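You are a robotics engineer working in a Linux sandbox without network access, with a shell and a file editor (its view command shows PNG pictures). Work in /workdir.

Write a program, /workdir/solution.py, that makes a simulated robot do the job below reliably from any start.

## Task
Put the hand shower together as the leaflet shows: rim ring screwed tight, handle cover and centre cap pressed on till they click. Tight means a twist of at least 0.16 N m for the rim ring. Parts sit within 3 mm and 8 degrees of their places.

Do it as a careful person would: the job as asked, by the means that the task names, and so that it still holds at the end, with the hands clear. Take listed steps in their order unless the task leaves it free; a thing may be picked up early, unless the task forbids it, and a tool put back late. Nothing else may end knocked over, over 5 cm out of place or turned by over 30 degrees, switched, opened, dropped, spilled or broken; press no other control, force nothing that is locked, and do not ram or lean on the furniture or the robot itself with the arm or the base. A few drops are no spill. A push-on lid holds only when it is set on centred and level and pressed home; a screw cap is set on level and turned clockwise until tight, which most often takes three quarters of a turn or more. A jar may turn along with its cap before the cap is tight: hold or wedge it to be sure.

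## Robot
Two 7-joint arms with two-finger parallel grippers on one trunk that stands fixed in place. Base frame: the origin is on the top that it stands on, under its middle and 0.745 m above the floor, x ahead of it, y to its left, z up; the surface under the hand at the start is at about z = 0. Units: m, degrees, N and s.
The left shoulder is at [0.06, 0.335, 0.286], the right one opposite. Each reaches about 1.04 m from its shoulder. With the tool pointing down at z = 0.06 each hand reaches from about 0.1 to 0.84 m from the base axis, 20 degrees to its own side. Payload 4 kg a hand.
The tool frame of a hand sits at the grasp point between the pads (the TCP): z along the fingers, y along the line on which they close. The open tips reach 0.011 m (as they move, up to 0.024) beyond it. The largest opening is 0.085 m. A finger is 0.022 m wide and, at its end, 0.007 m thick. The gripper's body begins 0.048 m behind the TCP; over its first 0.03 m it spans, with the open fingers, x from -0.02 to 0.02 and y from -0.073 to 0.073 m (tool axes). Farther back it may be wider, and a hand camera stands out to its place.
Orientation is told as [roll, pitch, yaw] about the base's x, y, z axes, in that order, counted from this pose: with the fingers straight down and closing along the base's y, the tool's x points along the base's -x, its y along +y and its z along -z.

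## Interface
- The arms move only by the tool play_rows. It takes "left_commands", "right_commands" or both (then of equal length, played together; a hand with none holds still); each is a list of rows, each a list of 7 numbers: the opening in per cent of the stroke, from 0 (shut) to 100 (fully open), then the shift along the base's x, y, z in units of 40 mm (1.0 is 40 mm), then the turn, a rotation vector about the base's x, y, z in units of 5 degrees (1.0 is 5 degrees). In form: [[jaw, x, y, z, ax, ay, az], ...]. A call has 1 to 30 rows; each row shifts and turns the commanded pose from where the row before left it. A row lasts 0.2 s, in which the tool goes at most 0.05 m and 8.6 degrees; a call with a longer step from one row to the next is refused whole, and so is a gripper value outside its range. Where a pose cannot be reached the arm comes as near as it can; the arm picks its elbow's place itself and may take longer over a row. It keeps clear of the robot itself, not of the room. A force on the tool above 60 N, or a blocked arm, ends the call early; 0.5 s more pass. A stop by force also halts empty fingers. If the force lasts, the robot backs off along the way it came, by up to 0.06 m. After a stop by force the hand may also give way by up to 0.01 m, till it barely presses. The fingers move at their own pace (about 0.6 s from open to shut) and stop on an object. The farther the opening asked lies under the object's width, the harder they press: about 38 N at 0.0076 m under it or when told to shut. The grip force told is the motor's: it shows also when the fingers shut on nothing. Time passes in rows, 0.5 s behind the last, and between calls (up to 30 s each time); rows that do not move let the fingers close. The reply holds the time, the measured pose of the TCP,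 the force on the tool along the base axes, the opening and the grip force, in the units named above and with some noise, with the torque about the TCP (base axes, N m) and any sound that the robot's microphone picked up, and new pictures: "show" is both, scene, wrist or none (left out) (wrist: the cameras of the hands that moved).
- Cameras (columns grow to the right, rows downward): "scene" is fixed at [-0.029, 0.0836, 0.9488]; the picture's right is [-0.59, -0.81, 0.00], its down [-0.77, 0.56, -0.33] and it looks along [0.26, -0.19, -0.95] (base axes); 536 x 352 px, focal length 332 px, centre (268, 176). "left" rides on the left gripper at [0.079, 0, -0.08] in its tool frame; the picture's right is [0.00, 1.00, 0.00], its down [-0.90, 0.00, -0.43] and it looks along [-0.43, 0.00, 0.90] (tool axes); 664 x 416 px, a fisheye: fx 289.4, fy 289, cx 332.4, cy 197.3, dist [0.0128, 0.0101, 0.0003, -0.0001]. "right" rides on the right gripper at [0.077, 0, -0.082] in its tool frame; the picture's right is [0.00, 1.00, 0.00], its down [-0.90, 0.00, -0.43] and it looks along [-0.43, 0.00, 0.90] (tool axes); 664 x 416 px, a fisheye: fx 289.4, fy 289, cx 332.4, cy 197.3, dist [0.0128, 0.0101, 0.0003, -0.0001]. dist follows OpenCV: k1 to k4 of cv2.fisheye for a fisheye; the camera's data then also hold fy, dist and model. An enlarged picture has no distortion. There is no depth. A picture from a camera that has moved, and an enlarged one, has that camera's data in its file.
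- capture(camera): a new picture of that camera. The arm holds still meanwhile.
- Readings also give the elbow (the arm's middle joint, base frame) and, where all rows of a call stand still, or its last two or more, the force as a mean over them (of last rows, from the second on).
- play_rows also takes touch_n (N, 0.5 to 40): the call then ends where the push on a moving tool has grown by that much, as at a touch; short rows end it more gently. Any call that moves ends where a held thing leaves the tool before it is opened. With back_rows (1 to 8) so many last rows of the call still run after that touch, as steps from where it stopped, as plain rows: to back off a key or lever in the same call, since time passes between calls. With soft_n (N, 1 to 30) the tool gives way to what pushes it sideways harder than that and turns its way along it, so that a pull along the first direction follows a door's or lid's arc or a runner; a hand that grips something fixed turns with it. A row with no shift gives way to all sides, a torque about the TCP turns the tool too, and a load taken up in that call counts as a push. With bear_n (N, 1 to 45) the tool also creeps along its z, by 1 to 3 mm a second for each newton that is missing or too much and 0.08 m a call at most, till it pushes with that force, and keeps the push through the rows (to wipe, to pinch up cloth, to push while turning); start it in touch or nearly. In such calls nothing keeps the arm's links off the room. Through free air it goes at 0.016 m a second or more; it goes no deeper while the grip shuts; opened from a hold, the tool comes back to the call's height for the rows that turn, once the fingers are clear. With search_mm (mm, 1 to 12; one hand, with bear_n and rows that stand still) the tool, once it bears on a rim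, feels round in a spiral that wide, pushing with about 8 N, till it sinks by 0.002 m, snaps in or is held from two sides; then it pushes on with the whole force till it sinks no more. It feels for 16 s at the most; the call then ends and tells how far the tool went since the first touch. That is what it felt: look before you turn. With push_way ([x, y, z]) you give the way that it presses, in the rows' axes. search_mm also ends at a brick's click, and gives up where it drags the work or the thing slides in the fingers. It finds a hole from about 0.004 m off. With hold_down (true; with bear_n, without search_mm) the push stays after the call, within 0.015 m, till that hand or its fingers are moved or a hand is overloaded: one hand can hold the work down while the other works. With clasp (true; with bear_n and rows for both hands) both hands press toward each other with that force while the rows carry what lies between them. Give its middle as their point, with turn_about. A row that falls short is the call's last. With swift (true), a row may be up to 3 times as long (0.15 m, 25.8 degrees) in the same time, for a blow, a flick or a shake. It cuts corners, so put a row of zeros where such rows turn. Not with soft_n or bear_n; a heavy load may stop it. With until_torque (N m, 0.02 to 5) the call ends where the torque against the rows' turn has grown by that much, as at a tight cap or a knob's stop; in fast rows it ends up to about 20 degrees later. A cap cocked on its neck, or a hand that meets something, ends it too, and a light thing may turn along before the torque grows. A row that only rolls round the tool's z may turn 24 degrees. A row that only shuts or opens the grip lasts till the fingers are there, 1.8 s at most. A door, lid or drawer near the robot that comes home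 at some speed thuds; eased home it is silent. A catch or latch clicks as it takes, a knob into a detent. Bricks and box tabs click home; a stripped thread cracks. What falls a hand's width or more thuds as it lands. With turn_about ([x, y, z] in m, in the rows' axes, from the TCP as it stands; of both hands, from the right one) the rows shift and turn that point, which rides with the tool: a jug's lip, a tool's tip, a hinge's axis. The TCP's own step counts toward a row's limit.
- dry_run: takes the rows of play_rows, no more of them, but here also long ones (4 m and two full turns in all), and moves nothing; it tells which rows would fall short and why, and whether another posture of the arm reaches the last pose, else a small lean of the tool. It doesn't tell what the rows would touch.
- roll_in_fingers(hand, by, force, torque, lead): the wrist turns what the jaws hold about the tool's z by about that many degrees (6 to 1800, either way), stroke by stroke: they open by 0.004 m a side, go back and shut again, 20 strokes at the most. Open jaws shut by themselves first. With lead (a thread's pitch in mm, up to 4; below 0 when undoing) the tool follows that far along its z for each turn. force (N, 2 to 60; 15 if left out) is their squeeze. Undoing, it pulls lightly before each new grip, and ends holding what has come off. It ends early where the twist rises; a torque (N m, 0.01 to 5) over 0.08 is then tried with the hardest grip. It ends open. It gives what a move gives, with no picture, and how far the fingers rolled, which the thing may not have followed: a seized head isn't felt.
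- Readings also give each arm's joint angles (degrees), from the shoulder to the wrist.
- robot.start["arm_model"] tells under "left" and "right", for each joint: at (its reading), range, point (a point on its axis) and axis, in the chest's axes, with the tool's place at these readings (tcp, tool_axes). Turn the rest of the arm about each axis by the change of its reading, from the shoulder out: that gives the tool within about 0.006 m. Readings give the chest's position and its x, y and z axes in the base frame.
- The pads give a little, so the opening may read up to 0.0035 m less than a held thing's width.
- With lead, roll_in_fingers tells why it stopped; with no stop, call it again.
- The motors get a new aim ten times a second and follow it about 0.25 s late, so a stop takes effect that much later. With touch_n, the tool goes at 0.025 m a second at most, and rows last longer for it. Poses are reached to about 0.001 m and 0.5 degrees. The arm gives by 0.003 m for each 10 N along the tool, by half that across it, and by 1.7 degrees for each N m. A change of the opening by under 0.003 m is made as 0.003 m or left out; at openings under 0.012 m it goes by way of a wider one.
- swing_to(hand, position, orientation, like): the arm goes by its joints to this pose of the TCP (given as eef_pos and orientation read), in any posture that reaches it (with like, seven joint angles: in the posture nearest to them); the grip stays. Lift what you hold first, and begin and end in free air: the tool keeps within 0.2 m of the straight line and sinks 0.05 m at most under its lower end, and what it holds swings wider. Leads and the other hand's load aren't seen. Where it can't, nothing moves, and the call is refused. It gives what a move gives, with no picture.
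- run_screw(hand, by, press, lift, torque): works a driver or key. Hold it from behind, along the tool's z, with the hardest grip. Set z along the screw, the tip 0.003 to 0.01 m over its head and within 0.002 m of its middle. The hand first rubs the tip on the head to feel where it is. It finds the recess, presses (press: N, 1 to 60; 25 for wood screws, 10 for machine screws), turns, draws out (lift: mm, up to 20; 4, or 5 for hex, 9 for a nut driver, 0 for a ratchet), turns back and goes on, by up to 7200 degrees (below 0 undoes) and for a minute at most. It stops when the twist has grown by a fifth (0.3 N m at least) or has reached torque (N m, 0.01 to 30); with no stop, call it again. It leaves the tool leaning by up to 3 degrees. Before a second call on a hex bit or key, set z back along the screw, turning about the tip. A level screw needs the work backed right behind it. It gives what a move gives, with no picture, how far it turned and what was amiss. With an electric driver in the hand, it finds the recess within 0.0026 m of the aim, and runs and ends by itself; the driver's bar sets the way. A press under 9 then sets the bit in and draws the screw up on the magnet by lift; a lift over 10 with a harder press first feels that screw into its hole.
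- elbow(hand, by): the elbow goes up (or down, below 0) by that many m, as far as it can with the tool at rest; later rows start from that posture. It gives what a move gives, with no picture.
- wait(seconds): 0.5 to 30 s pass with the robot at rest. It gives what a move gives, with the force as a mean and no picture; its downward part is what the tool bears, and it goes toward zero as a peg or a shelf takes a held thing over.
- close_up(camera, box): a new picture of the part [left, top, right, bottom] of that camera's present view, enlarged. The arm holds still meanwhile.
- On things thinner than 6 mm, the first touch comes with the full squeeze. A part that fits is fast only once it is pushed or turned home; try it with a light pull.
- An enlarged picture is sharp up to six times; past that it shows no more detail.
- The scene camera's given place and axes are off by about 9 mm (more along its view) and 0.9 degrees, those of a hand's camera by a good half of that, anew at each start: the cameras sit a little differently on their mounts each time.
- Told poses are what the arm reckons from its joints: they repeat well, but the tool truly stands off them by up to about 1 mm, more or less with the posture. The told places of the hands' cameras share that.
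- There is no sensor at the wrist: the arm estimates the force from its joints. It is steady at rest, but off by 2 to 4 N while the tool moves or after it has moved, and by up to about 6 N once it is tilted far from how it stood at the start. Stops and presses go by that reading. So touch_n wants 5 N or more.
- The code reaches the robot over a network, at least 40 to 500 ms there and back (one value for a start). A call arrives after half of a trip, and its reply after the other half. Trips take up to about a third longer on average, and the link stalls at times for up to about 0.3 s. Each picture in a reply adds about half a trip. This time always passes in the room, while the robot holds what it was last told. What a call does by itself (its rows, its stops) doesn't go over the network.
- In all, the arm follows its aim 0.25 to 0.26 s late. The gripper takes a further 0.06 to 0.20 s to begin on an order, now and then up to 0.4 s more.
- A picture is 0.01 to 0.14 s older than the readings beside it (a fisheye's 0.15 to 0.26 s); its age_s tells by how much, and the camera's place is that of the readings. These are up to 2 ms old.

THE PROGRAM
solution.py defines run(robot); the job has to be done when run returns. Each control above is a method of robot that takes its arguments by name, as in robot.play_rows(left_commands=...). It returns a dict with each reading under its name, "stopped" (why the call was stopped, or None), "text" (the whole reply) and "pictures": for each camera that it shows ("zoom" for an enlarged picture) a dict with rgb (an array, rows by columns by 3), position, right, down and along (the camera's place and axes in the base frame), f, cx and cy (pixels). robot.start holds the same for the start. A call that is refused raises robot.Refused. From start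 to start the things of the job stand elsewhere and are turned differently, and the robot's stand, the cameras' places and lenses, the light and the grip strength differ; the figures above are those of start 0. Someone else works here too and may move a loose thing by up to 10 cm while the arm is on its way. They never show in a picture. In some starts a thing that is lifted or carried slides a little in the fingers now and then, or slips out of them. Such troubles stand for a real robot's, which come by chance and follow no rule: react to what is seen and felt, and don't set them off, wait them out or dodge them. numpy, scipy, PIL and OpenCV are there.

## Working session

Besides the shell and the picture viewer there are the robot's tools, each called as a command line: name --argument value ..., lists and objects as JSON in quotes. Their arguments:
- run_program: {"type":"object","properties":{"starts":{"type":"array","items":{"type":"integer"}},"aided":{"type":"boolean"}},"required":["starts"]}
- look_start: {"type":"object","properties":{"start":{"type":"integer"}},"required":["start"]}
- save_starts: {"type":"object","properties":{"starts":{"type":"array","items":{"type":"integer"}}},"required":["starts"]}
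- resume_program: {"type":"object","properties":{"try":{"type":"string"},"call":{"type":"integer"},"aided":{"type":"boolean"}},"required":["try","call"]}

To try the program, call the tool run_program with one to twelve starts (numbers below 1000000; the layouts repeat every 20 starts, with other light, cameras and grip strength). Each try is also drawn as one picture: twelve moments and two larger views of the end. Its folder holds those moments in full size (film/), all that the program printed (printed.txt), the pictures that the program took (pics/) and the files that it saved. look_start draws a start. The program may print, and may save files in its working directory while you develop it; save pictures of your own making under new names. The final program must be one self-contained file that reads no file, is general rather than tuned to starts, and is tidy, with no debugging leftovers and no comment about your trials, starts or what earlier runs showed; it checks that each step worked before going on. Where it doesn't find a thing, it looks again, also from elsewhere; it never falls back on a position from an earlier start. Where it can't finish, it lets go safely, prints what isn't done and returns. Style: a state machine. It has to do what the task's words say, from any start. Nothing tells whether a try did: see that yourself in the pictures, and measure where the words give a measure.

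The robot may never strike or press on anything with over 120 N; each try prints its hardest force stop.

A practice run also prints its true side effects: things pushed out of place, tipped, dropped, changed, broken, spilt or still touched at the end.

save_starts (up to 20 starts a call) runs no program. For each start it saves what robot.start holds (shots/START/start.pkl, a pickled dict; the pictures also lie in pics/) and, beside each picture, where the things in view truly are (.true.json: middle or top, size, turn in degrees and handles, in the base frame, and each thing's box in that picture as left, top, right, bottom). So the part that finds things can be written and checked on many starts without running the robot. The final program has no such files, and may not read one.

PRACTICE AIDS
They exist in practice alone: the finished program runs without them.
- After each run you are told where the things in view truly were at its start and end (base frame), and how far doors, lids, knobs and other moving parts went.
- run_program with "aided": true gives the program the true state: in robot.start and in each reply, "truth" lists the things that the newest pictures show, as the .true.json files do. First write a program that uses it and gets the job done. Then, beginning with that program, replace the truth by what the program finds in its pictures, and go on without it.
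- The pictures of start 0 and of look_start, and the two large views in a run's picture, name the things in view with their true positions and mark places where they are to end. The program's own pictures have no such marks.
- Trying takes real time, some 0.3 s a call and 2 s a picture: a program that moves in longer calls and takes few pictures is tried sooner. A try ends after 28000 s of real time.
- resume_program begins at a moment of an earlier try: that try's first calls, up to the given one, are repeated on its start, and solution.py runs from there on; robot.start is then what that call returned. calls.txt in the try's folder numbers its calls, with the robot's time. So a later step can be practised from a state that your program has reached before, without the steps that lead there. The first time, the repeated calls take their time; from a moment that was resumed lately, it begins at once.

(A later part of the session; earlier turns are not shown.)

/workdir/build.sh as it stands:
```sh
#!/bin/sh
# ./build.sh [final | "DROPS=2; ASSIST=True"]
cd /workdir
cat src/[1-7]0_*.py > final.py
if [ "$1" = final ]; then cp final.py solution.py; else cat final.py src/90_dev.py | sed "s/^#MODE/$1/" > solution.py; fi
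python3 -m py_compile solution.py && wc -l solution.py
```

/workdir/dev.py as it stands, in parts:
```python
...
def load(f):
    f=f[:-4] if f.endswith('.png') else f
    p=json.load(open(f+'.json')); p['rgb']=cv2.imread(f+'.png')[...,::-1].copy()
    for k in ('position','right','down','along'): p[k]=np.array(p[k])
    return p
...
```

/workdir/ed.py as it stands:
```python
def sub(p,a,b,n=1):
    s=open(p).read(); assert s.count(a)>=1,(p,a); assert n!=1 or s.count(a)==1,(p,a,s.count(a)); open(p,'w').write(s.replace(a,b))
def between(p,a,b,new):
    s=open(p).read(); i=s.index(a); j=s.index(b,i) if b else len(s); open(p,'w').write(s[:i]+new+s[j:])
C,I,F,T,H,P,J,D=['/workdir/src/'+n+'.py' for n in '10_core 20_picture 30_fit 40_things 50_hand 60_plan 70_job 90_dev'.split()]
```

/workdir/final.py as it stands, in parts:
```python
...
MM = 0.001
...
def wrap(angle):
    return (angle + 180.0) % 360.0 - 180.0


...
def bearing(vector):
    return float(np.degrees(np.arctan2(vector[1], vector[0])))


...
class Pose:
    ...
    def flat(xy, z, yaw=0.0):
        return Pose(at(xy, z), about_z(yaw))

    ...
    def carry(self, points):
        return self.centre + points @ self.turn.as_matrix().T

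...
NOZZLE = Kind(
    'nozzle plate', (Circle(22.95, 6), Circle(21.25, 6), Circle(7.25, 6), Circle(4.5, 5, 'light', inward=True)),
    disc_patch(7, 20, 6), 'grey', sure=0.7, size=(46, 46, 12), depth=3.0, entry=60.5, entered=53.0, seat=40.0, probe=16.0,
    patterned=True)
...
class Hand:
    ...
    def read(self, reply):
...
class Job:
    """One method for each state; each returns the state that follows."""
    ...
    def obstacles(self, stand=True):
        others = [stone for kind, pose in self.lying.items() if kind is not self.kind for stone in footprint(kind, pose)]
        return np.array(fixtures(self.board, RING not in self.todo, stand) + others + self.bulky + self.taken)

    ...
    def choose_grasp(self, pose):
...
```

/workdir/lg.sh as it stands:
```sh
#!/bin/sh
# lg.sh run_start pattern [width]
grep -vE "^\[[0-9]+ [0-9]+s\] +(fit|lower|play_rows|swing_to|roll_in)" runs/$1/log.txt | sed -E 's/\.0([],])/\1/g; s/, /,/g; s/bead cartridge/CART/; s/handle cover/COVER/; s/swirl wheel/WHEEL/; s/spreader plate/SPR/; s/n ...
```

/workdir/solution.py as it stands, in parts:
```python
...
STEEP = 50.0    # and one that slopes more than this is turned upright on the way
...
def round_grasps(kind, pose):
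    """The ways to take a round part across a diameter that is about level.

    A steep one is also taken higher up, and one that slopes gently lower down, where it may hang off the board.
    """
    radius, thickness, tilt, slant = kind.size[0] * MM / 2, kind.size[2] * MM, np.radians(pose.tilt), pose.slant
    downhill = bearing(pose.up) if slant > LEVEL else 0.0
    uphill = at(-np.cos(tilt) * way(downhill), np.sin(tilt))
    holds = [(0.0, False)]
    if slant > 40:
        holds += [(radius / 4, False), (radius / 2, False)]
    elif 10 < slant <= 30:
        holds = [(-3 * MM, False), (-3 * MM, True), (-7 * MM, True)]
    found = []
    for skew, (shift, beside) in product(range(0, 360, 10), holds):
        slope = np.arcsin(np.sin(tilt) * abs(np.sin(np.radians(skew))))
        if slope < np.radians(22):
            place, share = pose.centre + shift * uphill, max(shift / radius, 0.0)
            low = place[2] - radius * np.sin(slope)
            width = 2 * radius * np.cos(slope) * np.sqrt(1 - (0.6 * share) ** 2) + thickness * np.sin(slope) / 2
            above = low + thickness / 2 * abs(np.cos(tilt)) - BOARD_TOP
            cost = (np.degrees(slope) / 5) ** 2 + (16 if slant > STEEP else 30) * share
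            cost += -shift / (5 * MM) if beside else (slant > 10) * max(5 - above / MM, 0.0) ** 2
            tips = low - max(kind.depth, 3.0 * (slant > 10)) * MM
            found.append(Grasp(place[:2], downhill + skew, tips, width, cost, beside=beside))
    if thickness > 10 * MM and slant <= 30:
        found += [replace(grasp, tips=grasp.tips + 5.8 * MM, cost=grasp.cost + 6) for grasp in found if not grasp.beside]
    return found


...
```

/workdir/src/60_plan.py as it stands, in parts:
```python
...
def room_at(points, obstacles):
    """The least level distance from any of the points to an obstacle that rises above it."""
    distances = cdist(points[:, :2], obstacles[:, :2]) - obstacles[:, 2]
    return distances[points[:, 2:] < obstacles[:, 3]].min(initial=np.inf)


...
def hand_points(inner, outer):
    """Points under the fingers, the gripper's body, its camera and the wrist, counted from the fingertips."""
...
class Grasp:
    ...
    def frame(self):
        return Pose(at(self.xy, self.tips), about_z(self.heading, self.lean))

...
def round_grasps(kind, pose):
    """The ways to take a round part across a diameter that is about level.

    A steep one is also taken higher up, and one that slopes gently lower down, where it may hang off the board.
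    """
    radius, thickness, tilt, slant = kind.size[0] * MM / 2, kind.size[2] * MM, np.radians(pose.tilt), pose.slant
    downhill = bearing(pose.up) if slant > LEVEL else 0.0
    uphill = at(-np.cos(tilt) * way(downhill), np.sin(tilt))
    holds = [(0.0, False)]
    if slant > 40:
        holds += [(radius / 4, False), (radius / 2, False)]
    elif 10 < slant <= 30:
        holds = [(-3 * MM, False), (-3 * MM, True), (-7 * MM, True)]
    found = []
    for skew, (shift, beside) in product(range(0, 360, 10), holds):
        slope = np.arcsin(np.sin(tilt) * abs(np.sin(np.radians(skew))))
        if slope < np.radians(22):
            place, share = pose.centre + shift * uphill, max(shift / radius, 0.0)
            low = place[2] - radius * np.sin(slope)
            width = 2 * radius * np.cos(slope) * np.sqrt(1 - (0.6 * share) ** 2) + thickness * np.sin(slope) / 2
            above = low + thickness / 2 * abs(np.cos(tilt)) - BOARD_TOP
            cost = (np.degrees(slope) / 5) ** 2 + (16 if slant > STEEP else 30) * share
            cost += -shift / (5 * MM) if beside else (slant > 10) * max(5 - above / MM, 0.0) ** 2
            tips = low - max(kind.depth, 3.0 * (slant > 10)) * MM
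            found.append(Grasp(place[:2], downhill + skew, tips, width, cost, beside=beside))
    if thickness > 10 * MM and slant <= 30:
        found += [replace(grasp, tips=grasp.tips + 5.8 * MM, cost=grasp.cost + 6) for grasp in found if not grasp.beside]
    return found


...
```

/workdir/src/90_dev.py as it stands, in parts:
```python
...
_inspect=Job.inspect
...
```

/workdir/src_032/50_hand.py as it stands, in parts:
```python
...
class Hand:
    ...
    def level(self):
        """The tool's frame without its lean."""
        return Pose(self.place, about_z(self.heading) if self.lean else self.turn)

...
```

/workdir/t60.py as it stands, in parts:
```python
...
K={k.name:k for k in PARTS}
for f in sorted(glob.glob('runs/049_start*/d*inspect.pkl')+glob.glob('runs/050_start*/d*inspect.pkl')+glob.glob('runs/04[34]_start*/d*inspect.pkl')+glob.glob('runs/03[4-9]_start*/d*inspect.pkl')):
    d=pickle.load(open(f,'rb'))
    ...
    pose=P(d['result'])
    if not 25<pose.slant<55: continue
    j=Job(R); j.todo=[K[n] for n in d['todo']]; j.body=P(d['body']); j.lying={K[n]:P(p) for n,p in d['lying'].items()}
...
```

run_program --starts '[200,220,240,260,280,300]' --aided true

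```text
start 200: the program ran to its end; ended at 194 s after 85 calls; force stops 0; side effects: none; picture: runs/056_start200/film.png
truly, at the start (base frame, m): bead cartridge middle [0.158, -0.166, 0.02], turned 94.0 degrees; swirl wheel middle [0.133, 0.158, 0.015], turned -165.0 degrees; spreader plate middle [0.313, -0.067, 0.016], turned -22.0 degrees; nozzle plate middle [0.146, 0.093, 0.018], turned 9.0 degrees; rim seal middle [0.215, 0.165, 0.022], turned -90.0 degrees; handle cover middle [0.26, -0.25, 0.019], turned 142.0 degrees; rim ring middle [0.151, 0.008, 0.019], turned -88.0 degrees; centre cap middle [0.174, -0.232, 0.018], turned 179.0 degrees; hand shower leaflet middle [0.506, -0.041, 0.133], turned -90.0 degrees; blue pyjama top middle [0.464, -0.46, 0.039], its own corners (two of the hem, then the upper outer ends) [[0.32, -0.581, 0.002], [0.608, -0.58, 0.002], [0.534, -0.481, 0.047], [0.396, -0.476, 0.047]], the middle of its top edge [0.465, -0.56, 0.047], 43% lying open; folded pyjama top middle [0.464, -0.472, 0.01], turned -91.0 degrees; hand shower board middle [0.26, -0.06, 0.015], turned -90.0 degrees; shower body middle [0.24, -0.092, 0.033], turned -90.0 degrees
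truly, at the end (base frame, m): bead cartridge middle [0.158, -0.166, 0.021], turned 94.0 degrees; swirl wheel middle [0.24, -0.025, 0.022], turned 63.0 degrees; spreader plate middle [0.313, -0.067, 0.016], turned -22.0 degrees; nozzle plate middle [0.146, 0.093, 0.018], turned 9.0 degrees; rim seal middle [0.215, 0.165, 0.022], turned -90.0 degrees; handle cover middle [0.26, -0.25, 0.019], turned 142.0 degrees; rim ring middle [0.151, 0.008, 0.019], turned -88.0 degrees; centre cap middle [0.174, -0.232, 0.018], turned 179.0 degrees; blue pyjama top middle [0.464, -0.46, 0.039], its own corners (two of the hem, then the upper outer ends) [[0.32, -0.581, 0.002], [0.608, -0.58, 0.002], [0.534, -0.481, 0.047], [0.396, -0.476, 0.047]], the middle of its top edge [0.465, -0.56, 0.047], 43% lying open; folded pyjama top middle [0.464, -0.472, 0.01], turned -91.0 degrees
Not done: spreader plate, nozzle plate, rim seal, rim ring, centre cap

start 220: the program ran to its end; ended at 242 s after 99 calls; force stops 0; side effects: none; picture: runs/056_start220/film.png
truly, at the start (base frame, m): bead cartridge middle [0.158, -0.166, 0.02], turned 94.0 degrees; swirl wheel middle [0.133, 0.158, 0.015], turned -165.0 degrees; spreader plate middle [0.313, -0.067, 0.016], turned -22.0 degrees; nozzle plate middle [0.146, 0.093, 0.018], turned 9.0 degrees; rim seal middle [0.215, 0.165, 0.022], turned -90.0 degrees; handle cover middle [0.26, -0.25, 0.019], turned 142.0 degrees; rim ring middle [0.151, 0.008, 0.019], turned -88.0 degrees; centre cap middle [0.174, -0.232, 0.018], turned 179.0 degrees; hand shower leaflet middle [0.506, -0.041, 0.133], turned -90.0 degrees; blue pyjama top middle [0.464, -0.46, 0.039], its own corners (two of the hem, then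 the upper outer ends) [[0.32, -0.581, 0.002], [0.608, -0.58, 0.002], [0.534, -0.481, 0.047], [0.396, -0.476, 0.047]], the middle of its top edge [0.465, -0.56, 0.047], 43% lying open; folded pyjama top middle [0.464, -0.472, 0.01], turned -91.0 degrees; hand shower board middle [0.26, -0.06, 0.015], turned -90.0 degrees; shower body middle [0.24, -0.092, 0.033], turned -90.0 degrees
truly, at the end (base frame, m): bead cartridge middle [0.158, -0.166, 0.021], turned 94.0 degrees; swirl wheel middle [0.24, -0.025, 0.022], turned -34.0 degrees; spreader plate middle [0.306, 0.017, 0.016], turned -26.0 degrees; nozzle plate middle [0.146, 0.093, 0.018], turned 9.0 degrees; rim seal middle [0.215, 0.165, 0.022], turned -90.0 degrees; handle cover middle [0.26, -0.25, 0.019], turned 142.0 degrees; rim ring middle [0.151, 0.008, 0.019], turned -88.0 degrees; centre cap middle [0.174, -0.232, 0.018], turned 179.0 degrees; blue pyjama top middle [0.464, -0.46, 0.039], its own corners (two of the hem, then the upper outer ends) [[0.32, -0.581, 0.002], [0.608, -0.58, 0.002], [0.534, -0.481, 0.047], [0.396, -0.476, 0.047]], the middle of its top edge [0.465, -0.56, 0.047], 43% lying open; folded pyjama top middle [0.464, -0.472, 0.01], turned -91.0 degrees
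Not done: spreader plate, nozzle plate, rim seal, rim ring, centre cap

start 240: the program ran to its end; ended at 183 s after 83 calls; force stops 0; side effects: none; picture: runs/056_start240/film.png
truly, at the start (base frame, m): bead cartridge middle [0.158, -0.166, 0.02], turned 94.0 degrees; swirl wheel middle [0.133, 0.158, 0.015], turned -165.0 degrees; spreader plate middle [0.313, -0.067, 0.016], turned -22.0 degrees; nozzle plate middle [0.146, 0.093, 0.018], turned 9.0 degrees; rim seal middle [0.215, 0.165, 0.022], turned -90.0 degrees; handle cover middle [0.26, -0.25, 0.019], turned 142.0 degrees; rim ring middle [0.151, 0.008, 0.019], turned -88.0 degrees; centre cap middle [0.174, -0.232, 0.018], turned 179.0 degrees; hand shower leaflet middle [0.506, -0.041, 0.133], turned -90.0 degrees; blue pyjama top middle [0.464, -0.46, 0.039], its own corners (two of the hem, then the upper outer ends) [[0.32, -0.581, 0.002], [0.608, -0.58, 0.002], [0.534, -0.481, 0.047], [0.396, -0.476, 0.047]], the middle of its top edge [0.465, -0.56, 0.047], 43% lying open; folded pyjama top middle [0.464, -0.472, 0.01], turned -91.0 degrees; hand shower board middle [0.26, -0.06, 0.015], turned -90.0 degrees; shower body middle [0.24, -0.092, 0.033], turned -90.0 degrees
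truly, at the end (base frame, m): bead cartridge middle [0.158, -0.166, 0.021], turned 94.0 degrees; swirl wheel middle [0.241, -0.026, 0.022], turned 52.0 degrees; spreader plate middle [0.313, -0.067, 0.016], turned -22.0 degrees; nozzle plate middle [0.146, 0.093, 0.018], turned 9.0 degrees; rim seal middle [0.215, 0.165, 0.022], turned -90.0 degrees; handle cover middle [0.26, -0.25, 0.019], turned 142.0 degrees; rim ring middle [0.151, 0.008, 0.019], turned -88.0 degrees; centre cap middle [0.174, -0.232, 0.018], turned 179.0 degrees; blue pyjama top middle [0.464, -0.46, 0.039], its own corners (two of the hem, then the upper outer ends) [[0.32, -0.581, 0.002], [0.608, -0.58, 0.002], [0.534, -0.481, 0.047], [0.396, -0.476, 0.047]], the middle of its top edge [0.465, -0.56, 0.047], 43% lying open; folded pyjama top middle [0.464, -0.472, 0.01], turned -91.0 degrees
Not done: spreader plate, nozzle plate, rim seal, rim ring, centre cap

start 260: the program ran to its end; ended at 231 s after 100 calls; force stops 0; side effects: none; picture: runs/056_start260/film.png
truly, at the start (base frame, m): bead cartridge middle [0.158, -0.166, 0.02], turned 94.0 degrees; swirl wheel middle [0.133, 0.158, 0.015], turned -165.0 degrees; spreader plate middle [0.313, -0.067, 0.016], turned -22.0 degrees; nozzle plate middle [0.146, 0.093, 0.018], turned 9.0 degrees; rim seal middle [0.215, 0.165, 0.022], turned -90.0 degrees; handle cover middle [0.26, -0.25, 0.019], turned 142.0 degrees; rim ring middle [0.151, 0.008, 0.019], turned -88.0 degrees; centre cap middle [0.174, -0.232, 0.018], turned 179.0 degrees; hand shower leaflet middle [0.506, -0.041, 0.133], turned -90.0 degrees; blue pyjama top middle [0.464, -0.46, 0.039], its own corners (two of the hem, then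 the upper outer ends) [[0.32, -0.581, 0.002], [0.608, -0.58, 0.002], [0.534, -0.481, 0.047], [0.396, -0.476, 0.047]], the middle of its top edge [0.465, -0.56, 0.047], 43% lying open; folded pyjama top middle [0.464, -0.472, 0.01], turned -91.0 degrees; hand shower board middle [0.26, -0.06, 0.015], turned -90.0 degrees; shower body middle [0.24, -0.092, 0.033], turned -90.0 degrees
truly, at the end (base frame, m): bead cartridge middle [0.158, -0.166, 0.021], turned 94.0 degrees; swirl wheel middle [0.242, -0.025, 0.022], turned -13.0 degrees; spreader plate middle [0.313, -0.067, 0.016], turned -22.0 degrees; nozzle plate middle [0.146, 0.093, 0.018], turned 9.0 degrees; rim seal middle [0.215, 0.165, 0.022], turned -90.0 degrees; handle cover middle [0.26, -0.25, 0.019], turned 142.0 degrees; rim ring middle [0.151, 0.008, 0.019], turned -88.0 degrees; centre cap middle [0.174, -0.232, 0.018], turned 179.0 degrees; blue pyjama top middle [0.464, -0.46, 0.039], its own corners (two of the hem, then the upper outer ends) [[0.32, -0.581, 0.002], [0.608, -0.58, 0.002], [0.534, -0.481, 0.047], [0.396, -0.476, 0.047]], the middle of its top edge [0.465, -0.56, 0.047], 43% lying open
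Not done: spreader plate, nozzle plate, rim seal, rim ring, centre cap

start 280: the program ran to its end; ended at 203 s after 81 calls; force stops 0; side effects: none; picture: runs/056_start280/film.png
truly, at the start (base frame, m): bead cartridge middle [0.158, -0.166, 0.02], turned 94.0 degrees; swirl wheel middle [0.133, 0.158, 0.015], turned -165.0 degrees; spreader plate middle [0.313, -0.067, 0.016], turned -22.0 degrees; nozzle plate middle [0.146, 0.093, 0.018], turned 9.0 degrees; rim seal middle [0.215, 0.165, 0.022], turned -90.0 degrees; handle cover middle [0.26, -0.25, 0.019], turned 142.0 degrees; rim ring middle [0.151, 0.008, 0.019], turned -88.0 degrees; centre cap middle [0.174, -0.232, 0.018], turned 179.0 degrees; hand shower leaflet middle [0.506, -0.041, 0.133], turned -90.0 degrees; hand shower board middle [0.26, -0.06, 0.015], turned -90.0 degrees; shower body middle [0.24, -0.092, 0.033], turned -90.0 degrees; blue pyjama top middle [0.464, -0.46, 0.039], its own corners (two of the hem, then the upper outer ends) [[0.32, -0.581, 0.002], [0.608, -0.58, 0.002], [0.534, -0.481, 0.047], [0.396, -0.476, 0.047]], the middle of its top edge [0.465, -0.56, 0.047], 43% lying open; folded pyjama top middle [0.464, -0.472, 0.01], turned -91.0 degrees
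truly, at the end (base frame, m): bead cartridge middle [0.158, -0.166, 0.021], turned 94.0 degrees; swirl wheel middle [0.24, -0.025, 0.022], turned 53.0 degrees; spreader plate middle [0.313, -0.067, 0.016], turned -22.0 degrees; nozzle plate middle [0.146, 0.093, 0.018], turned 9.0 degrees; rim seal middle [0.215, 0.165, 0.022], turned -90.0 degrees; handle cover middle [0.26, -0.25, 0.019], turned 142.0 degrees; rim ring middle [0.151, 0.008, 0.019], turned -88.0 degrees; centre cap middle [0.174, -0.232, 0.018], turned 180.0 degrees; blue pyjama top middle [0.464, -0.46, 0.039], its own corners (two of the hem, then the upper outer ends) [[0.32, -0.581, 0.002], [0.608, -0.58, 0.002], [0.534, -0.481, 0.047], [0.396, -0.476, 0.047]], the middle of its top edge [0.465, -0.56, 0.047], 43% lying open; folded pyjama top middle [0.464, -0.472, 0.01], turned -91.0 degrees
Not done: spreader plate, nozzle plate, rim seal, rim ring, centre cap

start 300: the program ran to its end; ended at 190 s after 83 calls; force stops 0; side effects: none; picture: runs/056_start300/film.png
truly, at the start (base frame, m): bead cartridge middle [0.158, -0.166, 0.02], turned 94.0 degrees; swirl wheel middle [0.133, 0.158, 0.015], turned -165.0 degrees; spreader plate middle [0.313, -0.067, 0.016], turned -22.0 degrees; nozzle plate middle [0.146, 0.093, 0.018], turned 9.0 degrees; rim seal middle [0.215, 0.165, 0.022], turned -90.0 degrees; handle cover middle [0.26, -0.25, 0.019], turned 142.0 degrees; rim ring middle [0.151, 0.008, 0.019], turned -88.0 degrees; centre cap middle [0.174, -0.232, 0.018], turned 179.0 degrees; hand shower leaflet middle [0.506, -0.041, 0.133], turned -90.0 degrees; blue pyjama top middle [0.464, -0.46, 0.039], its own corners (two of the hem, then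 the upper outer ends) [[0.32, -0.581, 0.002], [0.608, -0.58, 0.002], [0.534, -0.481, 0.047], [0.396, -0.476, 0.047]], the middle of its top edge [0.465, -0.56, 0.047], 43% lying open; folded pyjama top middle [0.464, -0.472, 0.01], turned -91.0 degrees; hand shower board middle [0.26, -0.06, 0.015], turned -90.0 degrees; shower body middle [0.24, -0.092, 0.033], turned -90.0 degrees
truly, at the end (base frame, m): bead cartridge middle [0.158, -0.166, 0.021], turned 94.0 degrees; swirl wheel middle [0.24, -0.024, 0.022], turned 66.0 degrees; spreader plate middle [0.313, -0.067, 0.016], turned -22.0 degrees; nozzle plate middle [0.146, 0.093, 0.018], turned 9.0 degrees; rim seal middle [0.215, 0.165, 0.022], turned -90.0 degrees; handle cover middle [0.26, -0.25, 0.019], turned 142.0 degrees; rim ring middle [0.151, 0.008, 0.019], turned -88.0 degrees; centre cap middle [0.174, -0.232, 0.018], turned 179.0 degrees; blue pyjama top middle [0.464, -0.46, 0.039], its own corners (two of the hem, then the upper outer ends) [[0.32, -0.581, 0.002], [0.608, -0.58, 0.002], [0.534, -0.481, 0.047], [0.396, -0.476, 0.047]], the middle of its top edge [0.465, -0.56, 0.047], 43% lying open; folded pyjama top middle [0.464, -0.472, 0.01], turned -91.0 degrees
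Not done: spreader plate, nozzle plate, rim seal, rim ring, centre cap
```

```bash
cd /workdir && for s in 200 220 240 260 280 300; do echo "== $s"; ./lg.sh 056_start$s "approach|pick|set_aside|measure_held|insert|survey|check" 200; done; ls runs/056_start220/film runs/056_start220/pics | tr '\n' ' '
```

```text
== 200
[17 52s] survey WHEEL -> APPROACH | l [230.7,-60,309.3] hd 0 gap 85.3 {'swirl ': [140,152],'spread': [313,-66],'nozzle': [144,95],'rim se': [215,167],'rim ri': [149,9],'centre': [174,-233]} TRUE [133,
[32 91s] approach WHEEL -> PICK | r [180.4,116.2,114.8] hd 70 gap 85.3 grasp right hd 520 tips 8.3 cost 18.8 TRUE [133,158,15] tilt 33 yaw -165.0
[42 123s] pick WHEEL -> SET_ASIDE | r [132.9,158.1,104.8] hd 160 gap 45.2 held [-1.1,0,-18] tilt 32.4 yaw -159.9 TRUE [132,158,87] tilt 28 yaw -166.0
[48 135s] set_aside WHEEL -> APPROACH | r [216,78.3,105.5] hd 75 gap 56.4  TRUE [216,76,16] tilt 0 yaw 107.0
[50 137s] approach WHEEL -> PICK | r [216.6,74.7,104.9] hd 70 gap 85.3 grasp right hd 70 tips 14.8 cost 0.0 TRUE [216,76,16] tilt 0 yaw 107.0
[60 152s] pick WHEEL -> ALIGN | r [216.4,74.9,105.1] hd 70 gap 46.1 held [0.2,0,-21.1] tilt 0.0 yaw 0.0 TRUE [216,75,84] tilt 0 yaw 107.0
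[63 154s] measure_held WHEEL -> True | r [179.9,-60.5,104.6] hd 30 gap 46.1 held [0.4,-0.5,-21.5] tilt 0.2 yaw -0.0 TRUE [180,-60,83] tilt 0 yaw 66.0
[72 169s] insert WHEEL -> CHECK | r [239.4,-25.5,105.4] hd 30 gap 56.8  TRUE [240,-25,22] tilt 0 yaw 63.0
[80 183s] check WHEEL -> FINISH | r [240.6,-25.5,105.9] hd 30 gap 12.7  TRUE [240,-25,22] tilt 0 yaw 63.0
== 220
[17 52s] survey WHEEL -> APPROACH | l [228.9,-59.7,310.5] hd -0 gap 85.3 {'swirl ': [138,155],'spread': [312,-65],'nozzle': [143,95],'rim se': [213,168],'rim ri': [148,10],'centre': [173,-232]} TRUE [
[32 92s] approach WHEEL -> PICK | r [177.8,118.2,114.8] hd 70 gap 85.3 grasp right hd 150 tips 6.1 cost 31.9 TRUE [133,158,15] tilt 33 yaw -165.0
[43 125s] pick WHEEL -> SET_ASIDE | r [132,157.5,106.6] hd 150 gap 44.0 held [-1.8,-0,-20.3] tilt 33.1 yaw -150.1 TRUE [132,157,87] tilt 37 yaw -169.0
[49 138s] set_aside WHEEL -> APPROACH | r [215.5,78.7,100.8] hd 75 gap 34.8  TRUE [207,75,35] tilt 90 yaw 75.0
[53 141s] approach WHEEL -> PICK | r [255.4,38.7,114.8] hd 70 gap 85.3 grasp right hd 166 tips 32.1 cost 1.8 TRUE [207,75,35] tilt 90 yaw 75.0
[59 166s] pick WHEEL -> SET_ASIDE | r [207.7,74.6,110.9] hd 166 gap 46.4 held [0.1,-0,-18.2] tilt 90.4 yaw 90.1 TRUE [207,74,93] tilt 90 yaw 75.0
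[66 185s] set_aside WHEEL -> APPROACH | r [312.3,166.8,105.2] hd 60 gap 57.2  TRUE [318,178,16] tilt 0 yaw 12.0
[68 186s] approach WHEEL -> PICK | r [320.1,180.1,105] hd 60 gap 85.3 grasp right hd 60 tips 14.8 cost 0.0 TRUE [318,178,16] tilt 0 yaw 12.0
[74 198s] pick WHEEL -> ALIGN | r [318.1,177.8,105.7] hd 60 gap 46.4 held [-0.2,-0,-20.8] tilt 0.0 yaw 0.0 TRUE [318,178,85] tilt 0 yaw 12.0
[77 200s] measure_held WHEEL -> True | r [171.4,-42.5,104.7] hd 15 gap 46.4 held [-0.1,-0.2,-20.9] tilt 0.3 yaw -0.0 TRUE [172,-43,84] tilt 0 yaw -33.0
[86 216s] insert WHEEL -> CHECK | r [239.8,-24.7,105.3] hd 15 gap 56.0  TRUE [240,-25,22] tilt 0 yaw -34.0
[94 230s] check WHEEL -> FINISH | r [240.4,-25.1,105.2] hd 15 gap 12.8  TRUE [240,-25,22] tilt 0 yaw -34.0
== 240
[17 51s] survey WHEEL -> APPROACH | l [230.4,-59,309.7] hd 0 gap 85.3 {'swirl ': [142,152],'spread': [315,-67],'nozzle': [147,95],'rim se': [217,166],'rim ri': [152,10],'centre': [174,-233]} TRUE [133
[32 88s] approach WHEEL -> PICK | r [175.6,108.7,115.4] hd 60 gap 85.3 grasp right hd 519 tips 7.4 cost 20.9 TRUE [133,158,15] tilt 33 yaw -165.0
[42 118s] pick WHEEL -> SET_ASIDE | r [132.5,156.7,105.1] hd 160 gap 45.2 held [-0.7,0,-18.4] tilt 32.2 yaw -160.2 TRUE [133,158,88] tilt 33 yaw -165.0
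[48 130s] set_aside WHEEL -> APPROACH | r [229.9,76.3,105.6] hd 75 gap 56.0  TRUE [232,72,16] tilt 0 yaw 109.0
[50 131s] approach WHEEL -> PICK | r [230.3,72.9,105.1] hd 70 gap 85.3 grasp right hd 70 tips 14.8 cost 0.0 TRUE [232,72,16] tilt 0 yaw 109.0
[60 145s] pick WHEEL -> ALIGN | r [231.1,70.2,105.5] hd 70 gap 46.1 held [-0.2,-0,-21.3] tilt 0.0 yaw 0.0 TRUE [232,71,85] tilt 0 yaw 109.0
[63 148s] measure_held WHEEL -> True | r [172.7,-45.5,105.1] hd 15 gap 46.1 held [-0,-0.4,-21.4] tilt 0.0 yaw 0.0 TRUE [173,-45,84] tilt 0 yaw 53.0
[70 159s] insert WHEEL -> CHECK | r [240,-26.3,105.5] hd 15 gap 56.0  TRUE [241,-26,22] tilt 0 yaw 52.0
[78 172s] check WHEEL -> FINISH | r [240,-26.7,105.4] hd 15 gap 12.8  TRUE [241,-26,22] tilt 0 yaw 52.0
== 260
[17 48s] survey WHEEL -> APPROACH | l [230.3,-59.7,309.8] hd -0 gap 85.2 {'swirl ': [140,154],'spread': [313,-66],'nozzle': [144,95],'rim se': [214,167],'rim ri': [149,9],'centre': [173,-232]} TRUE [1
[32 86s] approach WHEEL -> PICK | r [173.1,111.9,115] hd 60 gap 85.2 grasp right hd 150 tips 5.3 cost 40.2 TRUE [133,158,15] tilt 33 yaw -165.0
[43 117s] pick WHEEL -> SET_ASIDE | r [132.4,157.4,105.8] hd 150 gap 44.9 held [-0.4,-0,-20] tilt 32.5 yaw -150.4 TRUE [132,158,87] tilt 35 yaw -168.0
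[49 129s] set_aside WHEEL -> APPROACH | r [213.9,77.3,102.9] hd 75 gap 43.9  TRUE [214,79,35] tilt 90 yaw 75.0
[53 132s] approach WHEEL -> PICK | r [254.5,38.2,114.5] hd 70 gap 85.2 grasp right hd 165 tips 32.2 cost 1.8 TRUE [214,79,35] tilt 90 yaw 75.0
[61 157s] pick WHEEL -> SET_ASIDE | r [213.7,77.3,111.9] hd 165 gap 44.9 held [-0.4,-0,-18.7] tilt 90.3 yaw 90.3 TRUE [214,78,93] tilt 90 yaw 75.0
[68 175s] set_aside WHEEL -> APPROACH | r [312.7,151,105.7] hd 60 gap 56.0  TRUE [320,164,16] tilt 0 yaw 28.0
[70 177s] approach WHEEL -> PICK | r [320.7,164.2,104.7] hd 60 gap 84.8 grasp right hd 60 tips 14.8 cost 0.0 TRUE [320,164,16] tilt 0 yaw 28.0
[78 188s] pick WHEEL -> ALIGN | r [319.8,163.1,104.8] hd 60 gap 45.2 held [-0.3,-0,-20.4] tilt 0.0 yaw 0.0 TRUE [320,163,84] tilt 0 yaw 28.0
[81 191s] measure_held WHEEL -> True | r [171.4,-41.7,104.5] hd 15 gap 45.2 held [0.2,-0.6,-20.9] tilt 0.2 yaw -0.0 TRUE [172,-42,84] tilt 0 yaw -17.0
[88 208s] insert WHEEL -> CHECK | r [241.7,-25.9,105.1] hd 15 gap 54.9  TRUE [241,-25,22] tilt 0 yaw -13.0
[95 220s] check WHEEL -> FINISH | r [239.9,-25.4,105.5] hd 15 gap 12.3  TRUE [242,-25,22] tilt 0 yaw -13.0
== 280
[17 54s] survey WHEEL -> APPROACH | l [229.6,-59.7,309.9] hd -0 gap 85.1 {'swirl ': [141,154],'spread': [314,-66],'nozzle': [145,96],'rim se': [216,167],'rim ri': [151,11],'centre': [174,-232]} TRUE [
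[32 96s] approach WHEEL -> PICK | r [174.3,112.1,115.7] hd 60 gap 85.1 grasp right hd 520 tips 7.6 cost 23.3 TRUE [133,158,15] tilt 33 yaw -165.0
[42 130s] pick WHEEL -> SET_ASIDE | r [132.5,157.6,105] hd 160 gap 45.2 held [-0.3,0,-18.6] tilt 32.5 yaw -159.4 TRUE [132,158,87] tilt 33 yaw -165.0
[48 142s] set_aside WHEEL -> APPROACH | r [215,78.1,105.7] hd 75 gap 56.0  TRUE [216,73,16] tilt 0 yaw 109.0
[50 144s] approach WHEEL -> PICK | r [215.6,74.7,104.8] hd 70 gap 85.1 grasp right hd 70 tips 14.8 cost 0.0 TRUE [216,73,16] tilt 0 yaw 109.0
[56 156s] pick WHEEL -> ALIGN | r [215.4,72.7,104.8] hd 70 gap 46.0 held [-0.5,-0,-20.6] tilt 0.0 yaw 0.0 TRUE [215,73,84] tilt 0 yaw 109.0
[59 158s] measure_held WHEEL -> True | r [172.5,-42.9,105.1] hd 15 gap 46.0 held [-0.9,0.3,-21] tilt 0.2 yaw -0.0 TRUE [172,-43,84] tilt 0 yaw 54.0
[68 175s] insert WHEEL -> CHECK | r [240,-25.3,105.1] hd 15 gap 56.0  TRUE [240,-25,22] tilt 0 yaw 52.0
[76 190s] check WHEEL -> FINISH | r [239.6,-25.2,104.9] hd 15 gap 12.7  TRUE [240,-25,22] tilt 0 yaw 53.0
== 300
[17 52s] survey WHEEL -> APPROACH | l [230.3,-60.1,309.8] hd 0 gap 85.1 {'swirl ': [140,153],'spread': [313,-66],'nozzle': [144,94],'rim se': [214,166],'rim ri': [150,9],'centre': [174,-233]} TRUE [13
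[32 91s] approach WHEEL -> PICK | r [173.1,110.8,115.3] hd 60 gap 85.1 grasp right hd 520 tips 7.6 cost 21.5 TRUE [133,158,15] tilt 33 yaw -165.0
[40 120s] pick WHEEL -> SET_ASIDE | r [133.3,158.7,105] hd 160 gap 45.1 held [-0.6,0,-18.8] tilt 32.0 yaw -157.0 TRUE [132,159,87] tilt 32 yaw -164.0
[46 132s] set_aside WHEEL -> APPROACH | r [214.1,76.7,105.3] hd 75 gap 56.0  TRUE [214,72,16] tilt 0 yaw 108.0
[48 134s] approach WHEEL -> PICK | r [214.1,74,104.4] hd 70 gap 85.1 grasp right hd 70 tips 14.8 cost 0.0 TRUE [214,72,16] tilt 0 yaw 108.0
[58 149s] pick WHEEL -> ALIGN | r [213.6,71.4,105.3] hd 70 gap 45.8 held [0,-0,-20.7] tilt 0.0 yaw 0.0 TRUE [213,72,85] tilt 0 yaw 108.0
[61 151s] measure_held WHEEL -> True | r [178.4,-60.7,104.7] hd 30 gap 45.8 held [0.5,0,-21] tilt 0.3 yaw -0.0 TRUE [179,-61,84] tilt 0 yaw 68.0
[70 165s] insert WHEEL -> CHECK | r [239.3,-25.2,105.3] hd 30 gap 56.0  TRUE [240,-24,22] tilt 0 yaw 66.0
[78 178s] check WHEEL -> FINISH | r [240.8,-24.6,104.8] hd 30 gap 12.3  TRUE [240,-24,22] tilt 0 yaw 66.0
runs/056_start220/film: 00_0s.png 01_23s.png 02_40s.png 03_69s.png 04_83s.png 05_108s.png 06_122s.png 07_136s.png 08_166s.png 09_200s.png 10_228s.png 11_242s.png  runs/056_start220/pics: 000_left.json 000_left.png 000_right.json 000_right.png 000_scene.json 000_scene.png 009_left.json 009_left.png 012_zoom.json 012_zoom.png 014_zoom.json 014_zoom.png 017_zoom.json 017_zoom.png 019_zoom.json 019_zoom.png 022_left.json 022_left.png 029_zoom.json 029_zoom.png 032_zoom.json 032_zoom.png 034_zoom.json 034_zoom.png 037_zoom.json 037_zoom.png 040_zoom.json 040_zoom.png 042_zoom.json 042_zoom.png 066_zoom.json 066_zoom.png 068_zoom.json 068_zoom.png 086_zoom.json 086_zoom.png 096_zoom.json 096_zoom.png 097_zoom.json 097_zoom.png 
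```

View /workdir/runs/056_start220/film.png

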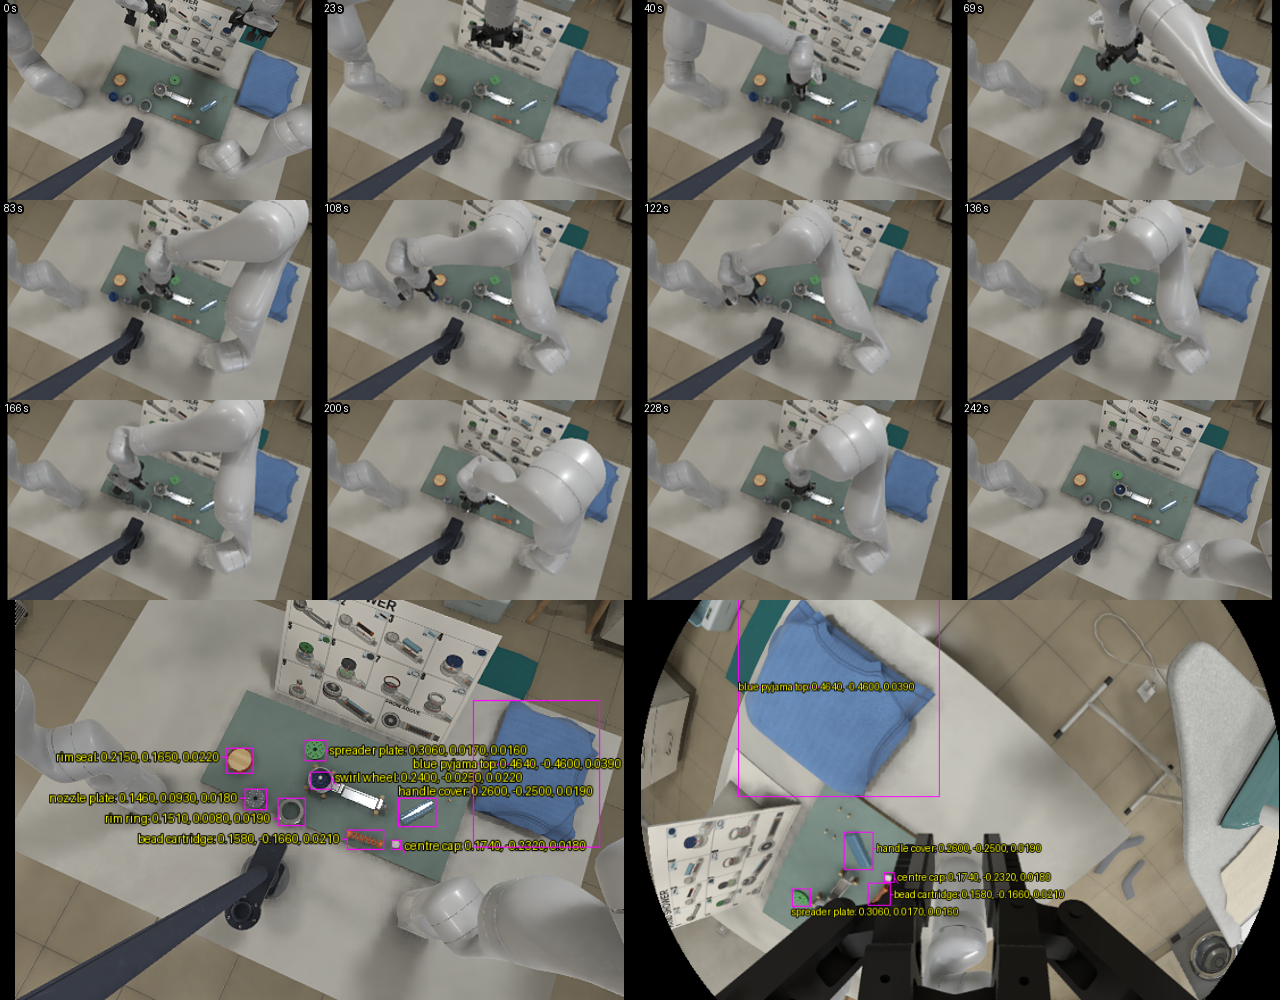

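```bash
cd /workdir && rm -rf src_try && cp -r src src_try && python3 - <<'EOF'
from ed import sub
p='/workdir/src_try/60_plan.py'
sub(p,"""            cost += -shift / (5 * MM) if beside else (slant > 10) * max(5 - above / MM, 0.0) ** 2
""","""            cost += -shift / (5 * MM) if beside else (slant > 10) * max(5 - above / MM, 0.0) ** 2
            cost += 40 * (slant > 10 and slope > np.radians(13))
""")
EOF
sed -i 's/25<pose.slant<55/10<pose.slant/' t60.py
python3 t60.py src_051 > /tmp/a.txt; python3 t60.py src_try > /tmp/b.txt; wc -l /tmp/a.txt; diff /tmp/a.txt /tmp/b.txt
cat > t62.py <<'EOF'
exec(open('t60.py').read().split("for f in sorted(glob.glob('runs")[0])
from collections import Counter
rng=np.random.default_rng(0); C=Counter(); rooms={}
for f in sorted(glob.glob('runs/056_start*/d*_inspect.pkl')):
    d=pickle.load(open(f,'rb')); pose0=P(d['result'])
    if not 25<pose0.slant<40: continue
    for n in range(12):
        j=Job(R); j.todo=[K[n] for n in d['todo']]; j.body=P(d['body']); j.lying={K[n]:P(p) for n,p in d['lying'].items()}; j.hand=j.hands[1]
        s=n>0; j.lying[NOZZLE]=Pose(j.lying[NOZZLE].centre+s*rng.normal(0,.0015,3)*[1,1,0],j.lying[NOZZLE].turn)
        pose=Pose(pose0.centre+s*rng.normal(0,.0005,3),pose0.turn)
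        g=j.choose_grasp(pose); up=bearing(pose.up); key=(round(wrap(2*(g.heading-up))/2),round(1000*np.linalg.norm(g.xy-pose.centre[:2])))
        C[key]+=1
        j.lying[NOZZLE]=Pose.flat((.146,.093),.018); gg=replace(g,tips=max(g.tips,.012))
        rooms.setdefault(key,[]).append(room_at(gg.frame.carry(hand_points(round(g.width/2/MM+1.5),round(g.opening/2/MM))),j.obstacles())*1000)
for k,v in C.items(): print('skew, shift',k,v,'room to true obstacles %.1f..%.1f'%(min(rooms[k]),max(rooms[k])))
EOF
echo now; python3 t62.py src; echo try; python3 t62.py src_try
```

```text
43 /tmp/a.txt
2c2
< 036_start60/d044 swirl wh tilt 32 z 15 | r skew    0 shift  11.5 bes 0 tips 18.1 cost  21.2 | r skew    0 shift  11.5 bes 0 tips 18.1 cost  16.6
---
> 036_start60/d044 swirl wh tilt 32 z 15 | r skew  -20 shift   0.0 bes 0 tips  7.8 cost  23.8 | r skew  -20 shift   0.0 bes 0 tips  7.8 cost  18.8
28c28
< 049_start160/d015 swirl wh tilt 32 z 15 | r skew    0 shift  11.5 bes 0 tips 17.7 cost  21.1 | r skew    0 shift  11.5 bes 0 tips 17.7 cost  16.5
---
> 049_start160/d015 swirl wh tilt 32 z 15 | r skew  -20 shift   0.0 bes 0 tips  7.3 cost  25.1 | r skew  -20 shift   0.0 bes 0 tips  7.3 cost  20.1
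now
skew, shift (-20, 0) 47 room to true obstacles 2.3..5.2
skew, shift (-30, 0) 22 room to true obstacles 8.3..11.0
skew, shift (10, 0) 3 room to true obstacles 0.1..0.7
try
skew, shift (-20, 0) 62 room to true obstacles 2.3..5.2
skew, shift (10, 0) 4 room to true obstacles 0.1..0.7
skew, shift (0, 0) 6 room to true obstacles -3.2..-0.0
```

```bash
cd /workdir && python3 - <<'EOF'
from ed import *
sub(P,"""            cost = (np.degrees(slope) / 5) ** 2 + (16 if slant > STEEP else 30) * share
""","""            cost = (np.degrees(slope) / 5) ** 2 + 40 * (slope > np.radians(13)) + (16 if slant > STEEP else 30) * share
""")
sub(P,'''take a round part across a diameter that is about level.
''','''take a round part across a diameter that is about level: on a sloping one it may pivot in the fingers.
''')
EOF
python3 t60.py src | diff - /tmp/b.txt && python3 t62.py src; ./build.sh final && diff keep_final_051.py solution.py; rm -rf src_057; cp -r src src_057; grep -nE "open\(|pickle|truth|_log|import " solution.py
```

```text
skew, shift (-20, 0) 62 room to true obstacles 2.3..5.2
skew, shift (10, 0) 4 room to true obstacles 0.1..0.7
skew, shift (0, 0) 6 room to true obstacles -3.2..-0.0
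1745 solution.py
971c971
<     """The ways to take a round part across a diameter that is about level.
---
>     """The ways to take a round part across a diameter that is about level: on a sloping one it may pivot in the fingers.
979c979
<     if slant > 30:
---
>     if slant > 40:
981c981
<     elif slant > 10:
---
>     elif 10 < slant <= 30:
991c991
<             cost = (np.degrees(slope) / 5) ** 2 + (16 if slant > STEEP else 30) * share
---
>             cost = (np.degrees(slope) / 5) ** 2 + 40 * (slope > np.radians(13)) + (16 if slant > STEEP else 30) * share
7:import re
8:from contextlib import suppress
9:from copy import copy
10:from dataclasses import dataclass, replace
11:from enum import Enum, auto
12:from functools import lru_cache
13:from itertools import product
15:import cv2
16:import numpy as np
17:from scipy.interpolate import interp1d
18:from scipy.ndimage import gaussian_filter1d, map_coordinates
19:from scipy.optimize import least_squares
20:from scipy.spatial import ConvexHull
21:from scipy.spatial.distance import cdist
22:from scipy.spatial.transform import Rotation
```

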